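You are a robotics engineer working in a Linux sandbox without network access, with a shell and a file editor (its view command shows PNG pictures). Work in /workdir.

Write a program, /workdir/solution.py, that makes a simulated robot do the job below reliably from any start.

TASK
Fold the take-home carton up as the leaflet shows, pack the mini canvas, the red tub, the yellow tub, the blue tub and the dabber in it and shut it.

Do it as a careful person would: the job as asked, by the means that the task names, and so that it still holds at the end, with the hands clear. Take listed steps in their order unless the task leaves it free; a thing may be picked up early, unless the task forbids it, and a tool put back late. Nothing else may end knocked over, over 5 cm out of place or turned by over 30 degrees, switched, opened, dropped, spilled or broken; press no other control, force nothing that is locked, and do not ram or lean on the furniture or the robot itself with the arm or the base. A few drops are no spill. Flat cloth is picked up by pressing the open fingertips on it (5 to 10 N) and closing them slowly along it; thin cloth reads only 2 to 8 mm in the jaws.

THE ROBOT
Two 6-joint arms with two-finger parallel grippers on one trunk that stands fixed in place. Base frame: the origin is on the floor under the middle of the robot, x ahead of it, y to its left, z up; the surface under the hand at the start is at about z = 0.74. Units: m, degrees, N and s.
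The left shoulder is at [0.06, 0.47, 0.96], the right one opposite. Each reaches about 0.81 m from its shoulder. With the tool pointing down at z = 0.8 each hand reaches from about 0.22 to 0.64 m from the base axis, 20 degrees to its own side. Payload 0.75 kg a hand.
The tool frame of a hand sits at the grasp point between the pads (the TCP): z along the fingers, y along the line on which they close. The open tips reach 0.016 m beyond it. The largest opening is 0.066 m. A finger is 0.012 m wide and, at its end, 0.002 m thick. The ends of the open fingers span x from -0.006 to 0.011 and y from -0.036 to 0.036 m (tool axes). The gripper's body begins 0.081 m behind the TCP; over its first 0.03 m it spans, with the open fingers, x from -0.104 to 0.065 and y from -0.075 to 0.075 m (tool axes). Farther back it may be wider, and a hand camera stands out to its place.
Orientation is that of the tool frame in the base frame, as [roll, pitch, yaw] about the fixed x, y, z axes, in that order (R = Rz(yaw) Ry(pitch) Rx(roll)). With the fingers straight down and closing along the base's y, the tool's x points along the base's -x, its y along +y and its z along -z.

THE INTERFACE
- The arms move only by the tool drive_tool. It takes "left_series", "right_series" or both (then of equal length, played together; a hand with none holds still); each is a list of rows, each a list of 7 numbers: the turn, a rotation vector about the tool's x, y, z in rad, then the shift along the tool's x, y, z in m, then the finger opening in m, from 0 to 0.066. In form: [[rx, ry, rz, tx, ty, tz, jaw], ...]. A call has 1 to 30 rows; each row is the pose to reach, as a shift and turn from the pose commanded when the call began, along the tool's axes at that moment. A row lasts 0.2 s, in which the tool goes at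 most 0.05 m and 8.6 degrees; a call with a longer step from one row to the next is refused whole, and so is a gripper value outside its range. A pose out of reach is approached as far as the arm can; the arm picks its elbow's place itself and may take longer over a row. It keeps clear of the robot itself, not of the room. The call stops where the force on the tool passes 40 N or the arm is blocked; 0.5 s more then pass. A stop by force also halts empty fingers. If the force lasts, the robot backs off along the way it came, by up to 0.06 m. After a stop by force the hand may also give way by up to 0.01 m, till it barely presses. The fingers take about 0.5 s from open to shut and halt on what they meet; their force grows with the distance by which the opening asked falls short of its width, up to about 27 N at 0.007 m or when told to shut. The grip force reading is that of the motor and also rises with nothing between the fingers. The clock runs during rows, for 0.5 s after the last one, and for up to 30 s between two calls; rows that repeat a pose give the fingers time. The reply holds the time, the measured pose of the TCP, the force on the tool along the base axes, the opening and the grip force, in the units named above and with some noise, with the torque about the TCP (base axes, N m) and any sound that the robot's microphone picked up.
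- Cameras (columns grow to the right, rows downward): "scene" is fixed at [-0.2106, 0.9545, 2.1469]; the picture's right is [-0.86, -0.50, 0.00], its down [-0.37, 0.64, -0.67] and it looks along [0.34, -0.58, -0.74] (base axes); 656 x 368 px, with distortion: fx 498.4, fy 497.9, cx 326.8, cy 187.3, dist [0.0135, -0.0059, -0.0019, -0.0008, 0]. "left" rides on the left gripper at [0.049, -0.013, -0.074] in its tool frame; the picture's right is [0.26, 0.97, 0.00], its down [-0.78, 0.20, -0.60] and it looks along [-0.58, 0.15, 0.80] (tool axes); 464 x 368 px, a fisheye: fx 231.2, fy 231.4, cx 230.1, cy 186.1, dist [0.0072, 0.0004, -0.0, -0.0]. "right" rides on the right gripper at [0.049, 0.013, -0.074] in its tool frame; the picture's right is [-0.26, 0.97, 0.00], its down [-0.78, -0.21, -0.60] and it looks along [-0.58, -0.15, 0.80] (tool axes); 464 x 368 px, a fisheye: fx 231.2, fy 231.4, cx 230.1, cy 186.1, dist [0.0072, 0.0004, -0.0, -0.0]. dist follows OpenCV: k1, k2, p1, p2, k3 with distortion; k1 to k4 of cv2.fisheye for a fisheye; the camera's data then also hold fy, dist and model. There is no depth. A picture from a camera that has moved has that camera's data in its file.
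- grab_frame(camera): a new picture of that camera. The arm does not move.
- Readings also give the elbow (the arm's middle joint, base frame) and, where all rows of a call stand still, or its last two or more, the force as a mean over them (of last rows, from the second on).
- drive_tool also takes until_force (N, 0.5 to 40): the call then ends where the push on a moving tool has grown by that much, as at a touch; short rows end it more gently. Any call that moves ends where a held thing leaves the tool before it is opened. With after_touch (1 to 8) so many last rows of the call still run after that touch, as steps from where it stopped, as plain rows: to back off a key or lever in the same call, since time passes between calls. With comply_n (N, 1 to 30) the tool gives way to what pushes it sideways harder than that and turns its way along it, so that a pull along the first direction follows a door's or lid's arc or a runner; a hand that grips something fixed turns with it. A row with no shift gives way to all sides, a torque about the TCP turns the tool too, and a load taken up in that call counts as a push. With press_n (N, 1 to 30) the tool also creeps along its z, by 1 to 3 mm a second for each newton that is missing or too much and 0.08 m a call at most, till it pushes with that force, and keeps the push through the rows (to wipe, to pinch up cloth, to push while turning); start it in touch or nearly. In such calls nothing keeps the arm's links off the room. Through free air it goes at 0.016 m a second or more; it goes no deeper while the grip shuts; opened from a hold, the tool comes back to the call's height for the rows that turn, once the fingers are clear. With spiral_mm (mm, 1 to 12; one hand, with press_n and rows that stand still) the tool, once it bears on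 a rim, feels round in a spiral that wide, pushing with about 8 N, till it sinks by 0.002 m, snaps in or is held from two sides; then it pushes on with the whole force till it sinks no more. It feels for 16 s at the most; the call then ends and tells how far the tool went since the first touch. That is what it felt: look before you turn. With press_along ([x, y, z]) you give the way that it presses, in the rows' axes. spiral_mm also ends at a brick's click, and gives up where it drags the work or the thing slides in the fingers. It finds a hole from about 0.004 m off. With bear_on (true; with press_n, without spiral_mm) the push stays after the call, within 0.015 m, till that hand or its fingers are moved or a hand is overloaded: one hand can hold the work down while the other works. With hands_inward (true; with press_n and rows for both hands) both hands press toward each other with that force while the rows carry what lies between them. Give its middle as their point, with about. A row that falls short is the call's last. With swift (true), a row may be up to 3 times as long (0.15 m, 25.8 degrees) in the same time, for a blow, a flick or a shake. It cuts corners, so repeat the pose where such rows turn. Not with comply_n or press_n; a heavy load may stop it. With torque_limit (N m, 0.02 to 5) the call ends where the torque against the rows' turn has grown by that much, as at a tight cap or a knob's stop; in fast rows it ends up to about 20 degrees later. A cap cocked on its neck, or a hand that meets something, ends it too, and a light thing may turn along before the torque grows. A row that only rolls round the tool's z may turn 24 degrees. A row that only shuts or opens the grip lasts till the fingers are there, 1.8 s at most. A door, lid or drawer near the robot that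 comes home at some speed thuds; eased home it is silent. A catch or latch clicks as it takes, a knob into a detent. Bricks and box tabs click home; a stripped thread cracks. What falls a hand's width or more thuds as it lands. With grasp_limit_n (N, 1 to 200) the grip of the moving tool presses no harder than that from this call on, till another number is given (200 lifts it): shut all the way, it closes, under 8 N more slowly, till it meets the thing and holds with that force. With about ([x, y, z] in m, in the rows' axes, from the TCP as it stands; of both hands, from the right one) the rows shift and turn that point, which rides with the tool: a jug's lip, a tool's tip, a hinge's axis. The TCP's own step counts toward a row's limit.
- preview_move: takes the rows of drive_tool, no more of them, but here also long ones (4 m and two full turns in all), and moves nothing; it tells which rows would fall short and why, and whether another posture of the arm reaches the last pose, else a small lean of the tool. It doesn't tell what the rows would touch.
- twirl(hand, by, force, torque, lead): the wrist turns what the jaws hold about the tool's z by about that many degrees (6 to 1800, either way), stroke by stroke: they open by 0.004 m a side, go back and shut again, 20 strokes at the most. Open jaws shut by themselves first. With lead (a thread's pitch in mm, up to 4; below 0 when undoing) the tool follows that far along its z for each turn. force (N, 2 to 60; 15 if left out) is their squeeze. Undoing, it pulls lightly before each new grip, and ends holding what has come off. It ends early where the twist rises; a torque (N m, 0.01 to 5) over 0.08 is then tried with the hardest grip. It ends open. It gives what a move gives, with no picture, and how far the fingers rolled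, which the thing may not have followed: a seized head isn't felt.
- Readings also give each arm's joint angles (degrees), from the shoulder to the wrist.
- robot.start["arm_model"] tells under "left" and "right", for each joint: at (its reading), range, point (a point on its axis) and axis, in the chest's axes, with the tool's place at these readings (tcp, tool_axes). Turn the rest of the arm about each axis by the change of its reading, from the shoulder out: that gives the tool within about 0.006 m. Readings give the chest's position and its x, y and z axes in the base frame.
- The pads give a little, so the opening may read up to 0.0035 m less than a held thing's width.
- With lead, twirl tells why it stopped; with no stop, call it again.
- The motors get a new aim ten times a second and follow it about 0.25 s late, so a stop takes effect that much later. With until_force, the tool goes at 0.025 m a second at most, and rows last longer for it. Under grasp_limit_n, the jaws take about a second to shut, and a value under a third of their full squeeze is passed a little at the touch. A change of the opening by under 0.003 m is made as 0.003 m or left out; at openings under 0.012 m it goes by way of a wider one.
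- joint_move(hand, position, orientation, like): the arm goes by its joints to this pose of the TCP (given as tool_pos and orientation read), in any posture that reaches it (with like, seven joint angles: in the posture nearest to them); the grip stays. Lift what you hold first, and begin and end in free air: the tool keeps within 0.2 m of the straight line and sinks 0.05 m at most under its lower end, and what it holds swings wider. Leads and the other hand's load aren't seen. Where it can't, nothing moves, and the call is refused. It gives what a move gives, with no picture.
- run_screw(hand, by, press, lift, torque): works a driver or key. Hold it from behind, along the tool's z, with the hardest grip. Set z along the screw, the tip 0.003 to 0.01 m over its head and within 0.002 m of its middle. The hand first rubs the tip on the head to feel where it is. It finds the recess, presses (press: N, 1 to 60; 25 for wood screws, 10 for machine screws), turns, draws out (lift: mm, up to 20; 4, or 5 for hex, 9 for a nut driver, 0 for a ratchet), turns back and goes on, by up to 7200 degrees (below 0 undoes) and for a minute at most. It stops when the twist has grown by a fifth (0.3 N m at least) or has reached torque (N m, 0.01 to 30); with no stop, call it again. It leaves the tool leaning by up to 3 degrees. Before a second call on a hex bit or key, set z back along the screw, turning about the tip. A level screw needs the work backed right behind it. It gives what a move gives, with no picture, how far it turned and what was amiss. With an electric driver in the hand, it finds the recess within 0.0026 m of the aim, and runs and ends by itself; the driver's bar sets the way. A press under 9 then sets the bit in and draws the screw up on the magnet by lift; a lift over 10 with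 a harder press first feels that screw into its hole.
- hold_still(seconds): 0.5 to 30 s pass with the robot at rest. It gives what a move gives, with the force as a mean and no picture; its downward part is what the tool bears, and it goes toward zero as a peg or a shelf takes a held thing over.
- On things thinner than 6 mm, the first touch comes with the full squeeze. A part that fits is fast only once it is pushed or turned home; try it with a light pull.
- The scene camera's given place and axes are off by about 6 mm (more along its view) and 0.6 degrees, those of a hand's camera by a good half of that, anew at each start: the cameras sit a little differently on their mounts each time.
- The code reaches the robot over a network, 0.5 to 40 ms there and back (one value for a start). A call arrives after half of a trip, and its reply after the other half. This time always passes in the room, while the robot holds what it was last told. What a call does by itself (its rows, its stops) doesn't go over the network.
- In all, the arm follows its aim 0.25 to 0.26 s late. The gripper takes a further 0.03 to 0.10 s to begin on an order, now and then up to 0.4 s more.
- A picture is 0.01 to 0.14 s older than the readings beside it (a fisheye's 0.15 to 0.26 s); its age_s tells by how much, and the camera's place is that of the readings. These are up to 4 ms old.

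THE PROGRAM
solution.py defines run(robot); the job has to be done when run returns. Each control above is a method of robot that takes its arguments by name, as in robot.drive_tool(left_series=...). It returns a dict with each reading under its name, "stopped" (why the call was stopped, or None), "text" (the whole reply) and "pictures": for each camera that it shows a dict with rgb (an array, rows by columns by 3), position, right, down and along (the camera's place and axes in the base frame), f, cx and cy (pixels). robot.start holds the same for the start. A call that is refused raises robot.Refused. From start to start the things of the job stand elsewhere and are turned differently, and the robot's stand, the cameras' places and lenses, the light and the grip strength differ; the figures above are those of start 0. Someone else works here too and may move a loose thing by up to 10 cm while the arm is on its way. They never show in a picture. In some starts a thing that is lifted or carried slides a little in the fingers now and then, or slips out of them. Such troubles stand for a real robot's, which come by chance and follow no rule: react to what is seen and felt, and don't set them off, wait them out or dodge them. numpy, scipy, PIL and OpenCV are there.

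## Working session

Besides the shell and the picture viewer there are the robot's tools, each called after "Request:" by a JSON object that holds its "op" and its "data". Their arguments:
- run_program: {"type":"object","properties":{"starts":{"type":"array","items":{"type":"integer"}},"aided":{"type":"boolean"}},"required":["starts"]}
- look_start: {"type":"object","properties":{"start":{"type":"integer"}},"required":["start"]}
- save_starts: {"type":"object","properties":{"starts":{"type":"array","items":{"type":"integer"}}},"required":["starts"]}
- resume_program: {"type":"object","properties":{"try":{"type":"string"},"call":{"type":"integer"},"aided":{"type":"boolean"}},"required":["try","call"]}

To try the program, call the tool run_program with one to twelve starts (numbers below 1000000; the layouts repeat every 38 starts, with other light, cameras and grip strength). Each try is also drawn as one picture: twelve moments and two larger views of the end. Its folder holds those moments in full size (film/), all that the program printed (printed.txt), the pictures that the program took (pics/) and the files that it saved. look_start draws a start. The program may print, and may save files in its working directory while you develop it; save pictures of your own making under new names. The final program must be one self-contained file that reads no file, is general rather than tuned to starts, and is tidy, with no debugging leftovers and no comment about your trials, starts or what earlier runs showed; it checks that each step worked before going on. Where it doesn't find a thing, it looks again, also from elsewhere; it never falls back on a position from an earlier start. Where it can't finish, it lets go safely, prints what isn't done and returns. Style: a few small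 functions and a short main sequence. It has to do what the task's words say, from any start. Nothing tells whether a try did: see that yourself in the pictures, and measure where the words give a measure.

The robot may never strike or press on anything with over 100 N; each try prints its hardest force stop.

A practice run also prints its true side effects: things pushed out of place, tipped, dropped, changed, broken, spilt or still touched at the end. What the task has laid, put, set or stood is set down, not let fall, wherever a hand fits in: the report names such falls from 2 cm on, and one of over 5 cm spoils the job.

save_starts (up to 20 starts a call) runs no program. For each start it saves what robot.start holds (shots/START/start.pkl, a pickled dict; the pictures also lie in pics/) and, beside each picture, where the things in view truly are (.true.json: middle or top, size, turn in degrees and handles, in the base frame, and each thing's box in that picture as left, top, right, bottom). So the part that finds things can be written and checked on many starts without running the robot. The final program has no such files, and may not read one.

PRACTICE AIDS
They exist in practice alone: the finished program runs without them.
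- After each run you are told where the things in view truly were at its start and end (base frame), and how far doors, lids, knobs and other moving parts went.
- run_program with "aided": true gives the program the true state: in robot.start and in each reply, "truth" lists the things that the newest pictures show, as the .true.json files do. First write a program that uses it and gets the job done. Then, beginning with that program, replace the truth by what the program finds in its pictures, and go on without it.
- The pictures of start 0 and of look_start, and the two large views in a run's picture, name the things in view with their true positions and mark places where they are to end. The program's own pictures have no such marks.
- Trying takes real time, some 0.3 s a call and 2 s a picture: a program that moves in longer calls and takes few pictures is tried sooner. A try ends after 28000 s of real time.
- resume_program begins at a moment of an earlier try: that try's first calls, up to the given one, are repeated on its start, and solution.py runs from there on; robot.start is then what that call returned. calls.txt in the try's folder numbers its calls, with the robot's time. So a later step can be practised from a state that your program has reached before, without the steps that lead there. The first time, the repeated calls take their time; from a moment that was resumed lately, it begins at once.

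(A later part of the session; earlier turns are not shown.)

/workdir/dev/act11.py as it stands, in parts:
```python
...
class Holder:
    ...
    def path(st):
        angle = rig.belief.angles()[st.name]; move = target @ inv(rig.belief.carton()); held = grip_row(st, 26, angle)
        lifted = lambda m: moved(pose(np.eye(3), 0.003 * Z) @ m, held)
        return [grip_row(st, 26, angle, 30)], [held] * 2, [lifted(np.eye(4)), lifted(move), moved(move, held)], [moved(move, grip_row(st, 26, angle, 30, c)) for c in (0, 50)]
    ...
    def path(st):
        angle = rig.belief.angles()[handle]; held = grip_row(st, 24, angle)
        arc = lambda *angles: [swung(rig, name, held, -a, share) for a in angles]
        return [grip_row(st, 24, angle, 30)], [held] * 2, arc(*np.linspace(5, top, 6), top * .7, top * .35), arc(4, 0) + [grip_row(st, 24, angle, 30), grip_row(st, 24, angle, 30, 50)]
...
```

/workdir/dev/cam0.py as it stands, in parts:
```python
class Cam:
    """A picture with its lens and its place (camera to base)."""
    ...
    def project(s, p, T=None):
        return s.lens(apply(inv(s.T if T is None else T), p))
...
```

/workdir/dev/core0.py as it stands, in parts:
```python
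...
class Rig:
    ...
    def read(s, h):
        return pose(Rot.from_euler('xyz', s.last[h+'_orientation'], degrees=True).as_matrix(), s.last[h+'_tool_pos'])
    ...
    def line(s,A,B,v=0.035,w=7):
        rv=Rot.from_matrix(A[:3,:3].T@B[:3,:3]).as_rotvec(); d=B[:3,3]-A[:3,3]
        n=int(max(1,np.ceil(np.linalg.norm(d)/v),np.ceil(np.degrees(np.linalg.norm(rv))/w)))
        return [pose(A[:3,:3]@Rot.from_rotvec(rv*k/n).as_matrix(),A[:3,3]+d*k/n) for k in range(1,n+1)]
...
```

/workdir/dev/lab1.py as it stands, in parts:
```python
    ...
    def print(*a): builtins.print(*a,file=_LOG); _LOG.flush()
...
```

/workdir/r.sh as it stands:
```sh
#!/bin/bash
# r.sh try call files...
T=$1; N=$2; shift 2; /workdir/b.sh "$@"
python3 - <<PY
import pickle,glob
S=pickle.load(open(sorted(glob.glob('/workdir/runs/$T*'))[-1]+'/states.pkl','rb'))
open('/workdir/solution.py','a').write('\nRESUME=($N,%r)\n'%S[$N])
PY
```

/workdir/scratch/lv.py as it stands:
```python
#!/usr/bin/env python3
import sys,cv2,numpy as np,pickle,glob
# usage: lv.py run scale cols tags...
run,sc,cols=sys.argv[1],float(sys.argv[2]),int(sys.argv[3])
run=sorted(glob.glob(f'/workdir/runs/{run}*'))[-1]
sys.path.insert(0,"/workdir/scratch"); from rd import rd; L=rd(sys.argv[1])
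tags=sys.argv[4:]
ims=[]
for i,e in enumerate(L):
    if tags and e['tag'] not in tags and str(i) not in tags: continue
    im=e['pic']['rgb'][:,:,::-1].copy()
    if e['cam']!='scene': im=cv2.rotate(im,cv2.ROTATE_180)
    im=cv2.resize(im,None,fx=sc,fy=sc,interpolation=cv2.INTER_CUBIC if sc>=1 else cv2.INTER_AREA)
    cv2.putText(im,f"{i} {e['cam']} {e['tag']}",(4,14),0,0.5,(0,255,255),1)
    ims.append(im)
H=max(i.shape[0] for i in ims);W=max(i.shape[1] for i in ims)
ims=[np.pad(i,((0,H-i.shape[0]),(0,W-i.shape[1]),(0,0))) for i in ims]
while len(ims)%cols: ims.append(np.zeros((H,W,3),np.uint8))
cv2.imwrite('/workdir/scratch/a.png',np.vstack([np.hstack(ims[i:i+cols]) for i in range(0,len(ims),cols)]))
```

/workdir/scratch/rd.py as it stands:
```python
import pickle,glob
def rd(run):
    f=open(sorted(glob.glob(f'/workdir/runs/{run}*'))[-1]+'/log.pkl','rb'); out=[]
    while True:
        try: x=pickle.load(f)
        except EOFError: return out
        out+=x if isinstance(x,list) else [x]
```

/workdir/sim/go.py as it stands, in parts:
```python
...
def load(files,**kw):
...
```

View /workdir/scratch/a.png

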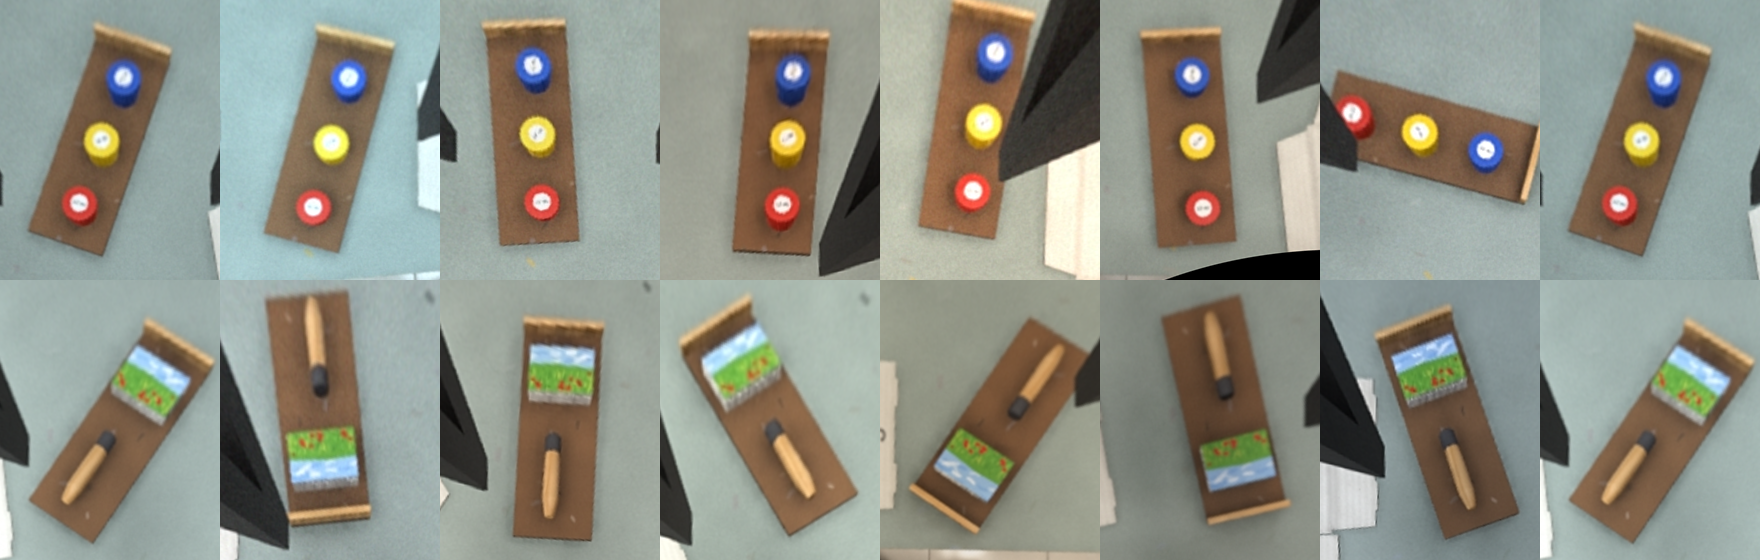

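```bash
cd /workdir; sed -i "s#sorted(glob.glob(f'/workdir/runs/{run}\*'))\[-1\]#sorted(glob.glob(f'/workdir/runs/{run}*'))[0]#" scratch/rd.py scratch/lv.py; sed -i "s#\$T\*'))\[-1\]#\$T*'))[0]#" r.sh; python3 scratch/p1.py >/dev/null; cat > scratch/p2.py <<'E'
import sys,pickle; sys.path.insert(0,'/workdir/scratch'); from rd import rd
for f in ('geo1','cam0','model0','kin0'): exec(open('/workdir/dev/'+f+'.py').read())
S=pickle.load(open('/workdir/scratch/survey.pkl','rb'))
def table(c,T):
    P=np.stack([*np.meshgrid(np.arange(.36,.75,.005),np.arange(-.6,.6,.005)),np.full((240,78),.74)],-1).reshape(-1,3)
    uv=c.project(P,T); uv=uv[np.linalg.norm(uv-c.c,axis=1)<175].astype(int); px=np.log(cv2.blur(c.rgb,(3,3))[uv[:,1],uv[:,0]]+8.)
    px=px[(px.min(1)>4.2)&(np.ptp(px,axis=1)<.4)]; g=px[:,1]-px[:,0]
    return np.median(px[g>np.percentile(g,60)],0)
ims=[]
for n,L in S.items():
    im=np.zeros((330,480,3),np.uint8); im2=im.copy()
    for e in L:
        if e['cam']=='scene': continue
        c=Cam(e['pic']); t=table(c,e['read']@e['mount']); print(n,e['cam'],np.exp(t).round(),end=' | ')
        rgb=cv2.blur(c.rgb,(3,3)); l=np.log(rgb+8.)-t; m=l.mean(2)>-1
        a,b=l[...,0]-l[...,1],l[...,1]-l[...,2]
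        im[np.clip(200-b[m]*110,0,329).astype(int),np.clip(170+a[m]*200,0,479).astype(int)]=rgb[m][:,::-1]
        m&=(abs(a)<.25)&(abs(b)<.3)
        im2[np.clip(130-l.mean(2)[m]*200,0,329).astype(int),np.clip(240+a[m]*900,0,479).astype(int)]=rgb[m][:,::-1]
    print()
    for x in (-.5,0,.5,1): cv2.line(im,(int(170+x*200),0),(int(170+x*200),329),(90,90,90))
    for y in (-1,-.5,0,.5,1,1.5): cv2.line(im,(0,int(200-y*110)),(479,int(200-y*110)),(90,90,90))
    for x in (-.1,0,.1,.2): cv2.line(im2,(int(240+x*900),0),(int(240+x*900),329),(0,90,190))
    for y in (-.5,0,.25,.5): cv2.line(im2,(0,int(130-y*200)),(479,int(130-y*200)),(0,90,190))
    ims.append(np.vstack([im,im2]))
cv2.imwrite('/workdir/scratch/a.png',np.vstack([np.hstack(ims[:4]),np.hstack(ims[4:])]))
L=rd('032_start8')
print([(e['cam'][0],*np.exp(table(Cam(e['pic']),e['read']@e['mount'])).round().astype(int).tolist()) for e in L[6:60:3] if e['cam']!='scene'])
E
python3 scratch/p2.py
```

```text
1 left [151. 161. 156.] | 1 right [141. 159. 154.] | 1 left [151. 162. 156.] | 1 right [142. 160. 156.] | 
8 left [158. 189. 192.] | 8 right [174. 190. 188.] | 8 left [168. 203. 206.] | 8 right [170. 187. 185.] | 
9 left [171. 186. 179.] | 9 right [135. 143. 135.] | 9 left [164. 179. 172.] | 9 right [163. 172. 162.] | 
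10 left [170. 174. 161.] | 10 right [165. 178. 168.] | 10 left [162. 166. 154.] | 10 right [183. 198. 187.] | 
11 left [182. 185. 168.] | 11 right [170. 174. 157.] | 11 left [192. 196. 178.] | 11 right [154. 158. 142.] | 
14 left [181. 189. 177.] | 14 right [147. 153. 143.] | 14 left [156. 165. 154.] | 14 right [138. 144. 135.] | 
15 left [162. 176. 173.] | 15 right [138. 152. 154.] | 15 left [160. 175. 172.] | 15 right [141. 156. 157.] | 
18 left [155. 174. 171.] | 18 right [162. 179. 175.] | 18 left [152. 172. 169.] | 18 right [165. 183. 179.] | 
[('l', 154, 185, 187), ('l', 151, 181, 184), ('r', 180, 192, 190), ('r', 159, 172, 170), ('r', 178, 191, 190), ('r', 165, 180, 179), ('r', 158, 173, 171), ('r', 170, 186, 184), ('r', 169, 183, 181), ('r', 184, 197, 195), ('r', 118, 123, 120), ('r', 72, 73, 74), ('l', 152, 183, 185), ('l', 221, 244, 247), ('r', 167, 182, 181), ('r', 77, 78, 79), ('r', 144, 157, 154), ('l', 135, 156, 159)]
```

View /workdir/scratch/a.png

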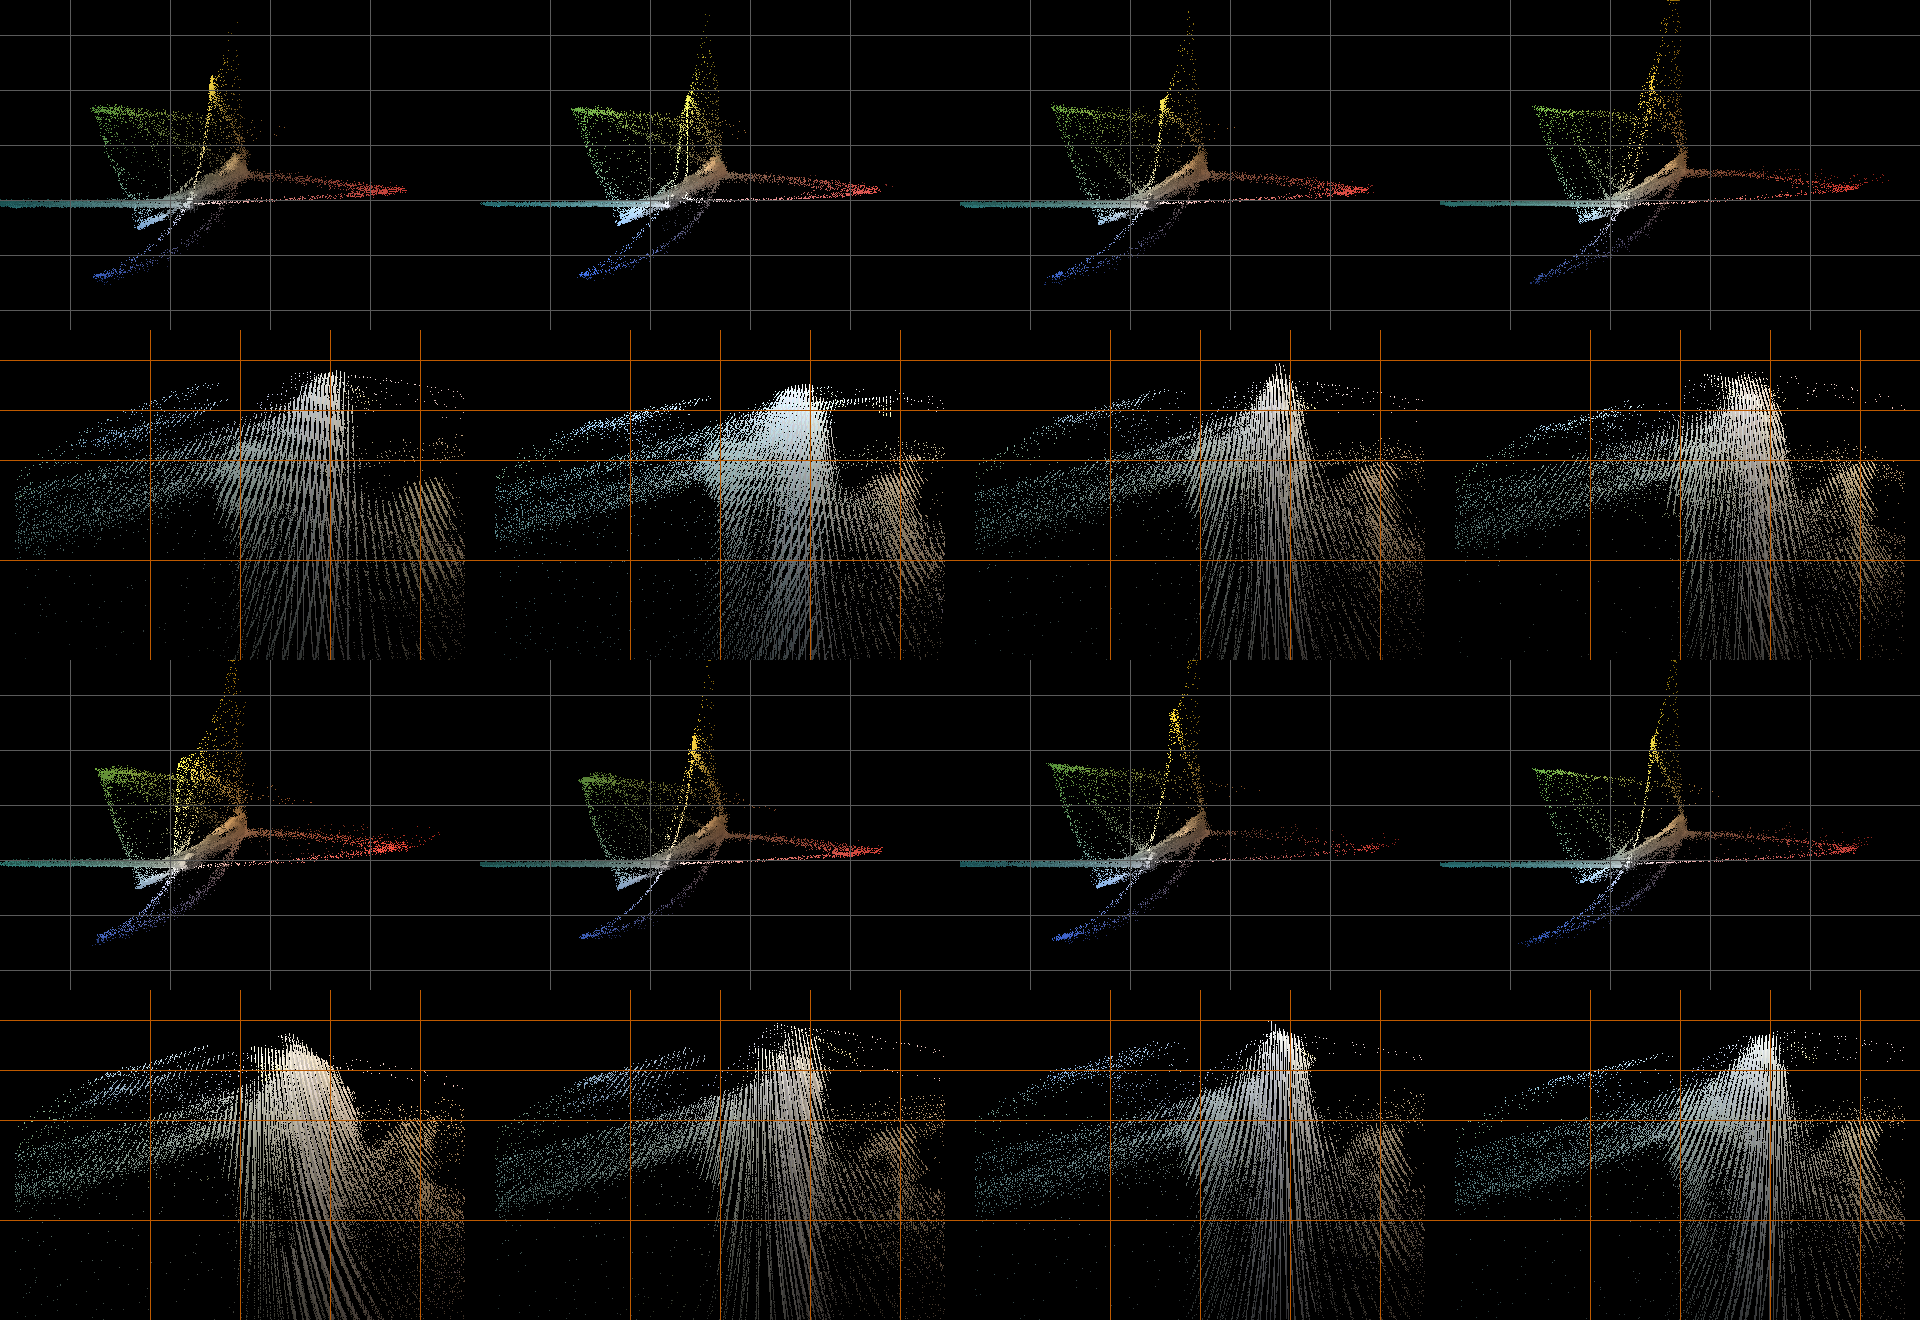

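```bash
cd /workdir; cat runs/03[234]_*/log.txt | grep '^ see' | awk '{k=$2" "$3; if($4=="err"){k=$2" -"; v=$3} else v=$4; a[k]=a[k]" "v} END{for(k in a) print k":"a[k]}' | sort | python3 -c "
import sys,numpy as np
for l in sys.stdin:
    k,v=l.split(':'); v=np.sort([float(x) for x in v.split()]); print(k.ljust(16),len(v),v[:5],np.median(v))"; grep '^ see' runs/032_start8/log.txt | sed -n '1,200p' | awk 'NR%4==1' | cut -c1-90 | head -24; python3 scratch/lv.py 034_start8 .8 5 shut lower tuck stop back raised lifted
```

```text
left back        5 [0.06 0.4  0.54 0.76 0.79] 0.54
left carried     3 [0.8  0.81 0.81] 0.81
left carry       3 [0.79 0.8  0.8 ] 0.8
left ear         17 [0.61 0.79 0.8  0.81 0.82] 0.88
left eared       16 [0.74 0.78 0.78 0.82 0.86] 0.93
left hold        69 [0.   0.55 0.58 0.61 0.62] 0.87
left laid        3 [0.28 0.79 0.79] 0.79
left lay         3 [0.62 0.8  0.87] 0.8
left lid         4 [0.69 0.8  0.81 0.83] 0.805
left lifted      4 [0.59 0.64 0.66 0.88] 0.65
left low         1 [0.8] 0.8
left raised      4 [0.13 0.28 0.3  0.34] 0.29000000000000004
left rock        2 [0.77 0.81] 0.79
left rocked      2 [0.85 0.86] 0.855
left scoop       3 [0.69 0.86 0.91] 0.86
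left scooped     3 [0.61 0.81 0.93] 0.81
left slid        49 [0. 0. 0. 0. 0.] 0.92
left slide       52 [0. 0. 0. 0. 0.] 0.88
left tip         1 [0.78] 0.78
left tipped      1 [0.75] 0.75
right carried    8 [0.67 0.77 0.85 0.85 0.86] 0.855
right carry      8 [0.61 0.73 0.75 0.83 0.83] 0.83
right ear        13 [0.63 0.64 0.66 0.67 0.67] 0.7
right eared      13 [0.63 0.66 0.68 0.71 0.74] 0.74
right front      1 [0.65] 0.65
right hold       30 [0.28 0.4  0.41 0.43 0.53] 0.73
right laid       20 [0.63 0.65 0.76 0.78 0.8 ] 0.855
right lay        24 [0.64 0.71 0.71 0.73 0.73] 0.81
right low        13 [0.72 0.74 0.75 0.79 0.82] 0.92
right lower      1 [0.] 0.0
right over       24 [0.62 0.64 0.65 0.74 0.75] 0.78
right rock       4 [0.66 0.67 0.68 0.83] 0.675
right rocked     4 [0.66 0.69 0.7  0.87] 0.695
right rolled     1 [0.58] 0.58
right scoop      13 [0.8  0.84 0.93 0.94 0.94] 0.94
right scooped    15 [0.77 0.79 0.79 0.8  0.8 ] 0.91
right shut       6 [0.05 0.06 0.37 0.64 0.67] 0.505
right slide      52 [0.   0.05 0.1  0.13 0.17] 0.75
right stop       1 [0.21] 0.21
right tip        13 [0.78 0.8  0.8  0.81 0.86] 0.9
right tipped     13 [0.77 0.83 0.85 0.88 0.91] 0.96
right tuck       3 [0.05 0.08 0.14] 0.08
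right up         1 [0.47] 0.47
 see left slide 0.91 err [ 2.4 -1.5 -5.2] [-1.8 -9.2  1.9]
 see right tip 0.96 err [-2.1  1.1 -2.5] [ 4.2 -7.2 -2.4]
 see right scoop 0.94 err [-0.7  2.9 -1.1] [ 0.9 -3.4 -0.1]
 see right over 0.85 err [-1.8  3.  -2.8] [ 3.2 -9.1 -7.3]
 see right rock 0.68 err [-1.1  3.  -2.2] [ 0.9 -5.2 -2.8]
 see right scooped 0.90 err [-2.2  1.2 -2.2] [ 4.1 -7.6 -1.4]
 see right laid 0.83 err [-2.   1.7 -1.4] [ 3.9 -7.2 -4.3]
 see left hold 0.87 err [-0.1 -2.3 -4.9] [-3.4 -4.1  0.5]
 see left ear 0.84 err [ 1.4 -3.6 -4.3] [-6.2 -5.1 -4. ]
 see left eared 0.91 err [ 0.2 -2.3 -5.2] [-4.1 -5.   0.9]
 see left hold 0.83 err [ 0.9 -2.5 -4.2] [-3.6 -3.5 -1.7]
 see right carry 0.86 err [-2.3  1.4 -2.3] [ 3.3 -8.4  1.5]
 see left low 0.80 err [ 0.8 -1.3 -4.8] [-1.2 -4.1 -1.4]
 see left scooped 0.93 err [ 0.8 -1.5 -5.6] [-2.6 -6.2  1.4]
 see right hold 0.77 err [-1.8  2.5 -1.9] [ 3.4 -8.4 -5.5]
 see left scoop 0.69 err [ 0.6 -1.5 -4.6] [-2.2 -3.  -2.9]
 see right hold 0.93 err [-1.   3.  -0.8] [ 2.3 -5.2 -4.3]
 see right rock 0.83 err [-1.8  2.1 -2.1] [ 5.2 -7.9 -3. ]
 see left scooped 0.81 err [-0.1 -2.1 -5.3] [ 0.1 -2.8 -2.9]
 see right carry 0.73 err [-2.4  1.6 -3. ] [ 2.9 -7.8  2.8]
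 see left lifted 0.59 err [ 0.3 -2.2 -5.4] [-1.4 -6.1  0. ]
 see left lid 0.69 err [ 0.8 -1.9 -5.3] [-3.3 -4.6  2.1]
```

View /workdir/scratch/a.png

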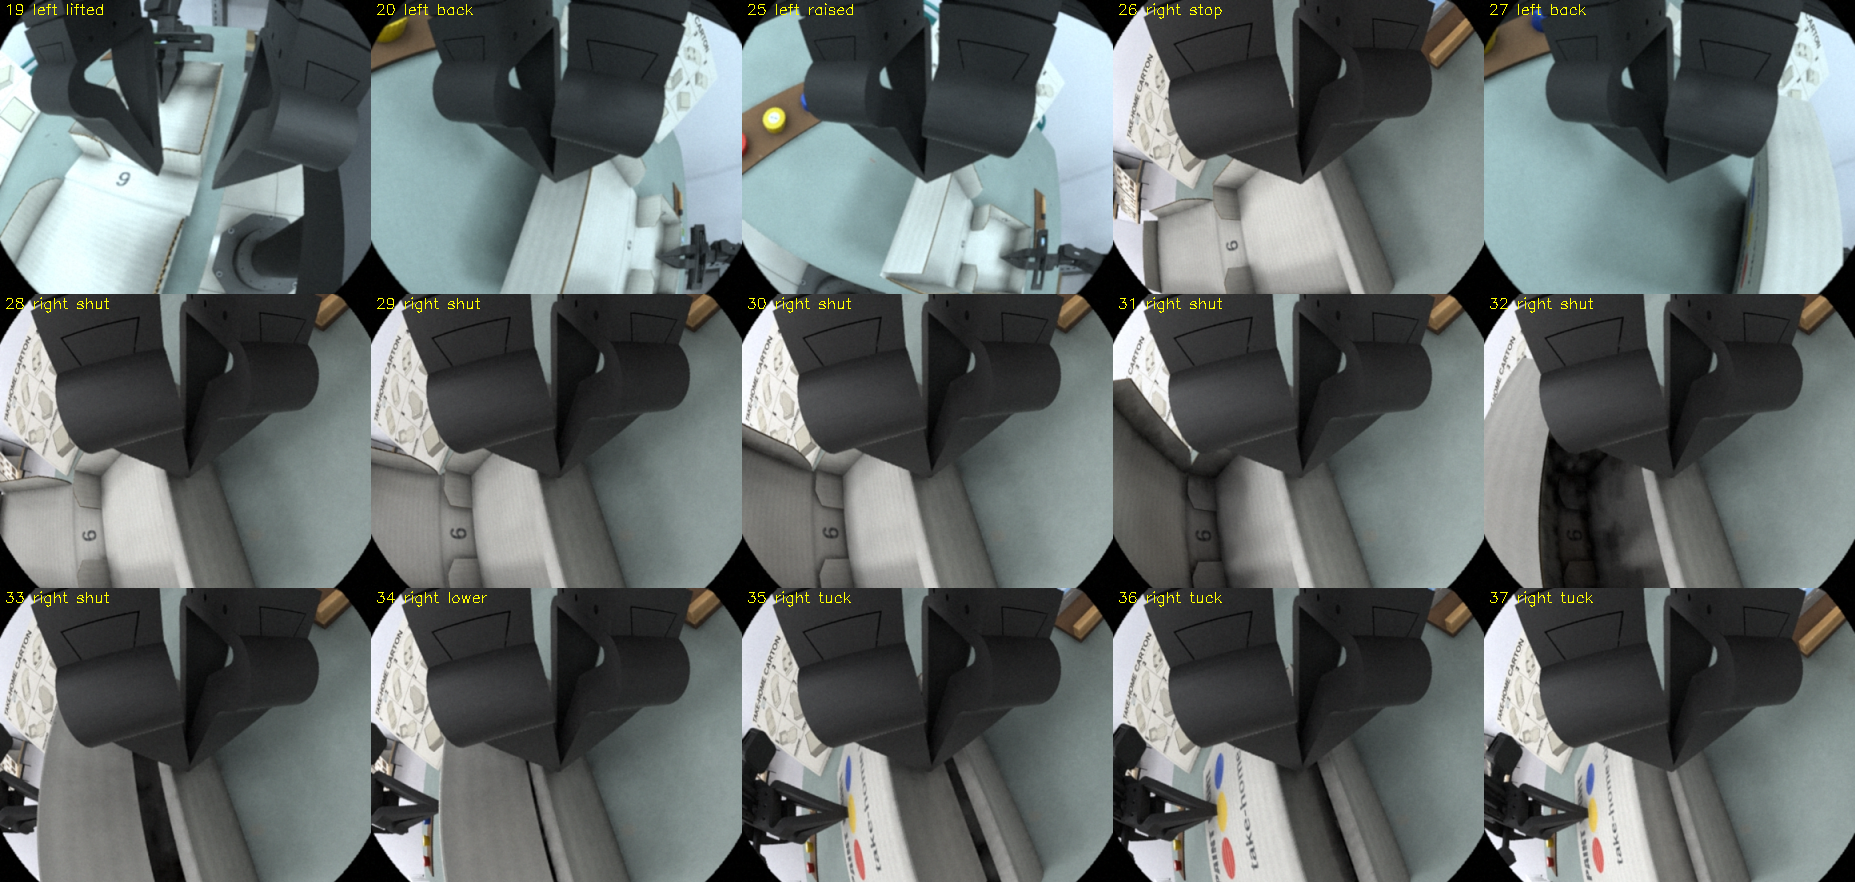

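```bash
cd /workdir; ls; wc -l dev/*.py sim/*.py; cat b.sh r.sh f.sh
```

```text
__pycache__
b.sh
dev
f.sh
pics
r.sh
runs
scratch
shots
sim
solution.py
start0
   169 dev/act1.py
   396 dev/act10.py
   411 dev/act11.py
   219 dev/act2.py
   213 dev/act3.py
   240 dev/act4.py
   335 dev/act5.py
   331 dev/act6.py
   359 dev/act7.py
   378 dev/act8.py
   389 dev/act9.py
    32 dev/cam0.py
    66 dev/core0.py
    24 dev/e1.py
    21 dev/e2.py
    15 dev/e3.py
    23 dev/e4.py
    18 dev/e5.py
    26 dev/e6.py
    21 dev/e7.py
    26 dev/e8.py
    24 dev/e9.py
     9 dev/f1.py
     2 dev/f2.py
     5 dev/f3.py
     6 dev/f4.py
     6 dev/f5.py
     4 dev/f6.py
    35 dev/f7.py
     4 dev/f8.py
    29 dev/g1.py
    54 dev/g2.py
    22 dev/g3.py
    52 dev/g4.py
    25 dev/g5.py
    40 dev/g6.py
    20 dev/geo1.py
    36 dev/h1.py
    36 dev/h2.py
     2 dev/i0.py
    12 dev/i1.py
     4 dev/i2.py
     5 dev/i3.py
    66 dev/j1.py
     8 dev/k1.py
    14 dev/k2.py
    25 dev/kin0.py
   127 dev/lab0.py
    92 dev/lab1.py
    50 dev/model0.py
    43 dev/p1.py
    36 dev/p2.py
    36 dev/p3.py
    58 dev/p4.py
   145 dev/rig1.py
   147 dev/rig2.py
   141 dev/track0.py
    18 sim/batch.py
    26 sim/feas.py
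    21 sim/go.py
   250 sim/sim.py
     6 sim/states.py
  5453 total
#!/bin/bash
cd /workdir/dev; cat geo1.py cam0.py model0.py kin0.py track0.py rig2.py lab1.py "$@" > ../solution.py; echo 'OPT={}' >> ../solution.py; python3 -m py_compile ../solution.py
#!/bin/bash
# r.sh try call files...
T=$1; N=$2; shift 2; /workdir/b.sh "$@"
python3 - <<PY
import pickle,glob
S=pickle.load(open(sorted(glob.glob('/workdir/runs/$T*'))[0]+'/states.pkl','rb'))
open('/workdir/solution.py','a').write('\nRESUME=($N,%r)\n'%S[$N])
PY
#!/bin/bash
grep -v -e '^ see' -e '^  *[lr]:' -e '^ *$' -e ' lay t' -e 'back t' "$@" | cut -c1-165
```

```bash
cd /workdir; cat dev/geo1.py dev/cam0.py dev/model0.py dev/kin0.py
```

```text
import itertools
import time
import cv2
import numpy as np
from scipy.spatial import ConvexHull
from scipy.spatial.transform import Rotation as Rot

HANDS = ('left', 'right')
def unit(v):
    v = np.asarray(v, float); return v / np.linalg.norm(v)
def rot(axis, deg): return cv2.Rodrigues(unit(axis) * np.radians(deg))[0]
def pose(R, p):
    T = np.eye(4); T[:3, :3] = R; T[:3, 3] = p; return T
def inv(T): return pose(T[:3, :3].T, -T[:3, :3].T @ T[:3, 3])
def apply(T, p): return np.asarray(p) @ T[:3, :3].T + T[:3, 3]
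def aim(z, y):
    z = unit(z); y = unit(np.asarray(y, float) - z * np.dot(y, z)); return np.column_stack([np.cross(y, z), y, z])
def turn_between(A, B): return Rot.from_matrix(B[:3, :3] @ A[:3, :3].T).as_rotvec()
def sind(a): return np.sin(np.radians(a))
def cosd(a): return np.cos(np.radians(a))
class Cam:
    """A picture with its lens and its place (camera to base)."""
    def __init__(s, pic):
        s.rgb = pic['rgb']; s.fish = pic.get('model') == 'fisheye'
        s.f = np.array([pic['f'], pic.get('fy', pic['f'])]); s.c = np.array([pic['cx'], pic['cy']])
        s.k = np.zeros(5); d = np.asarray(pic.get('dist', []), float); s.k[:len(d)] = d
        R = np.column_stack([pic['right'], pic['down'], pic['along']])
        s.T = pose(Rot.from_matrix(R).as_matrix(), pic['position'])
    def lens(s, q):
        q = np.asarray(q, float); k = s.k
        if s.fish:
            r = np.hypot(q[..., 0], q[..., 1]) + 1e-12; t = np.arctan2(r, q[..., 2]); t2 = t * t
            xy = q[..., :2] * (t * (1 + t2 * (k[0] + t2 * (k[1] + t2 * (k[2] + t2 * k[3])))) / r)[..., None]
        else:
            z = np.maximum(q[..., 2], 1e-3); x, y = q[..., 0] / z, q[..., 1] / z; r2 = np.minimum(x * x + y * y, 3)
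            g = 1 + r2 * (k[0] + r2 * (k[1] + r2 * k[4]))
            xy = np.stack([x * g + 2 * k[2] * x * y + k[3] * (r2 + 2 * x * x), y * g + k[2] * (r2 + 2 * y * y) + 2 * k[3] * x * y], -1)
        return xy * s.f + s.c
    def project(s, p, T=None):
        return s.lens(apply(inv(s.T if T is None else T), p))
    def ray(s, uv):
        xy = (np.asarray(uv, float) - s.c) / s.f; g = xy.copy()
        for _ in range(8):
            if s.fish:
                t = np.linalg.norm(g, axis=-1, keepdims=True) + 1e-12
                q = np.concatenate([g / t * np.sin(t), np.cos(t)], -1)
            else: q = np.concatenate([g, np.ones_like(g[..., :1])], -1)
            g = g + xy - (s.lens(q) - s.c) / s.f
        return q / np.linalg.norm(q, axis=-1, keepdims=True)
    def on_plane(s, uv, z, T=None):
        T = s.T if T is None else T; d = s.ray(uv) @ T[:3, :3].T
        return T[:3, 3] + d * ((z - T[2, 3]) / d[..., 2])[..., None]
from scipy import ndimage
from scipy.spatial import ConvexHull
TABLE_Z = 0.74
CARD = 0.0028
def _mirror(half): return half + [(-u, v) for u, v in half[::-1]]
def _blank():
    """name: (parent, point on the crease, crease axis, outline), in mm on the flat blank."""
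    P = {'base': (None, (0, 0), (1, 0), _mirror([(91.5, -96.5), (91.5, 96.5)])),
         'front': ('base', (0, -96.5), (-1, 0), _mirror([(93.6, -144.7), (93.6, -96.5)])),
         'top': ('front', (0, -144.7), (-1, 0), _mirror([(89.7, -151.5), (90, -144.7)])),
         'inner': ('top', (0, -151.5), (-1, 0), _mirror([(32.5, -196.1), (35, -199), (66, -199), (68.5, -196.1), (86.6, -196.1), (89.7, -151.5)])),
         'back': ('base', (0, 96.5), (1, 0), _mirror([(92, 96.5), (92, 144.5)])),
         'lid': ('back', (0, 144.5), (1, 0), _mirror([(86.7, 144.5), (86.7, 327.7)])),
         'flap': ('lid', (0, 327.7), (1, 0), _mirror([(81.5, 327.7), (69.5, 366.4)]))}
    for n, s in (('L', -1), ('R', 1)):
        f = lambda pts: [(s * u, v) for u, v in pts][::s]
        P['side' + n] = ('base', (s * 91.5, 0), (0, -s), f([(91.5, -93.3), (140, -93.3), (140, 93.3), (91.5, 93.3)]))
        P['fear' + n] = ('side' + n, (0, -93.3), (-1, 0), f([(95.3, -152), (128, -152), (138.1, -133), (138.1, -93.3), (95.3, -93.3)]))
        P['bear' + n] = ('side' + n, (0, 93.3), (1, 0), f([(95.3, 93.3), (138.1, 93.3), (138.1, 128), (128, 147.1), (95.3, 147.1)]))
        P['wing' + n] = ('lid', (s * 86.7, 0), (0, -s), f([(86.7, 149.2), (97, 152.4), (107, 160.6), (117, 173.6), (127.3, 193), (127.3, 304.5), (86.7, 320.2)]))
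    return {n: (p, np.array([*h, 0]) / 1000 + [0, 0, CARD / 2], np.array([*a, 0.]), np.array(o) / 1000) for n, (p, h, a, o) in P.items()}
PANELS = _blank()
SLOTS = [np.array([(s * 33, -92.1), (s * 69.5, -92.1), (s * 69.5, -87.3), (s * 33, -87.3)][::s]) / 1000 for s in (-1, 1)]

def fold(angles):
    """Each panel's place in the carton's frame at these crease angles."""
    F = {'base': np.eye(4)}
    for n, (parent, h, axis, _) in PANELS.items():
        if parent:
            R = rot(axis, angles.get(n, 0.)); F[n] = F[parent] @ pose(R, h - R @ h)
    return F

def inside(poly, q):
    a, b = poly, np.roll(poly, -1, 0); x, y = q[:, :1], q[:, 1:2]
    cross = ((a[:, 1] > y) != (b[:, 1] > y)) & (x < (b[:, 0] - a[:, 0]) * (y - a[:, 1]) / (b[:, 1] - a[:, 1] + 1e-12) + a[:, 0])
    return cross.sum(1) % 2 == 1

def rim_points(step=0.004):
    """Points on the blank's cut outline: panel, place, outward normal."""
    out = []
    for n, (_, _, _, o) in PANELS.items():
        for a, b in zip(o, np.roll(o, -1, 0)):
            L = np.linalg.norm(b - a); d = (b - a) / L; k = int(L / step)
            for t in (np.arange(k) + .5) / max(k, 1):
                out.append((n, a + (b - a) * t, np.array([d[1], -d[0]])))
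    names, p, nrm = (np.array(x) for x in zip(*out))
    gap = np.ones(len(p))
    for off in (0.006, 0.001):
        for _, _, _, o in PANELS.values(): gap[inside(o, p + off * nrm)] = off
    return names, p, nrm, gap
SHOULDER = {'left': np.array([0.06, 0.47, 0.96]), 'right': np.array([0.06, -0.47, 0.96])}
UPPER, KINK, FORE, HAND = np.hypot(0.3, 0.06), np.degrees(np.arctan(0.2)), 0.3, 0.1997
X, Y, Z = np.eye(3)
TOOL = np.array([[0, 0, 1], [0, 1, 0], [-1, 0, 0.]])
def joints_of(h, reading):
    q = np.delete(np.array(reading[h + '_joint angles'], float), 2)
    return q * ([-1, 1, 1, -1, 1, -1] if h == 'left' else 1)
def chain(h, q):
    """Tool pose, and each joint's point and axis."""
    R0 = rot(Z, q[0]); s = SHOULDER[h]
    e = s + R0 @ rot(Y, q[1] + KINK) @ Z * UPPER
    R2 = R0 @ rot(Y, q[1] + q[2] - 90); w = e + R2[:, 0] * FORE
    R3 = R2 @ rot(X, q[3]); R5 = R3 @ rot(Y, q[4]) @ rot(X, q[5])
    return pose(R5 @ TOOL, w + R5[:, 0] * HAND), np.array([s, s, e, w, w, w]), np.array([Z, R0[:, 1], R0[:, 1], R2[:, 0], R3[:, 1], R5[:, 0]])
def solve(h, T, like=None):
    d = T[:3, 3] - HAND * T[:3, 2] - SHOULDER[h]; L = np.linalg.norm(d)
    q0 = np.degrees(np.arctan2(d[1], d[0]))
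    bend = np.degrees(np.arccos(np.clip((L * L - UPPER ** 2 - FORE ** 2) / (2 * UPPER * FORE), -1, 1)))
    lean = np.degrees(np.arctan2(np.hypot(d[0], d[1]), d[2]) - np.arctan2(FORE * np.sin(np.radians(bend)), UPPER + FORE * np.cos(np.radians(bend))))
    q1, q2 = lean - KINK, bend + KINK
    M = (rot(Z, q0) @ rot(Y, q1 + q2 - 90)).T @ T[:3, :3] @ TOOL.T
    q4 = np.degrees(np.arccos(np.clip(M[0, 0], -1, 1))); q3 = np.degrees(np.arctan2(M[1, 0], -M[2, 0])); q5 = np.degrees(np.arctan2(M[0, 1], M[0, 2]))
    q = np.array([q0, q1, q2, q3, q4, q5])
    if like is not None and like[4] < 0: q[3:] = (q3 + 360) % 360 - 180, -q4, (q5 + 360) % 360 - 180
    return q, L
```

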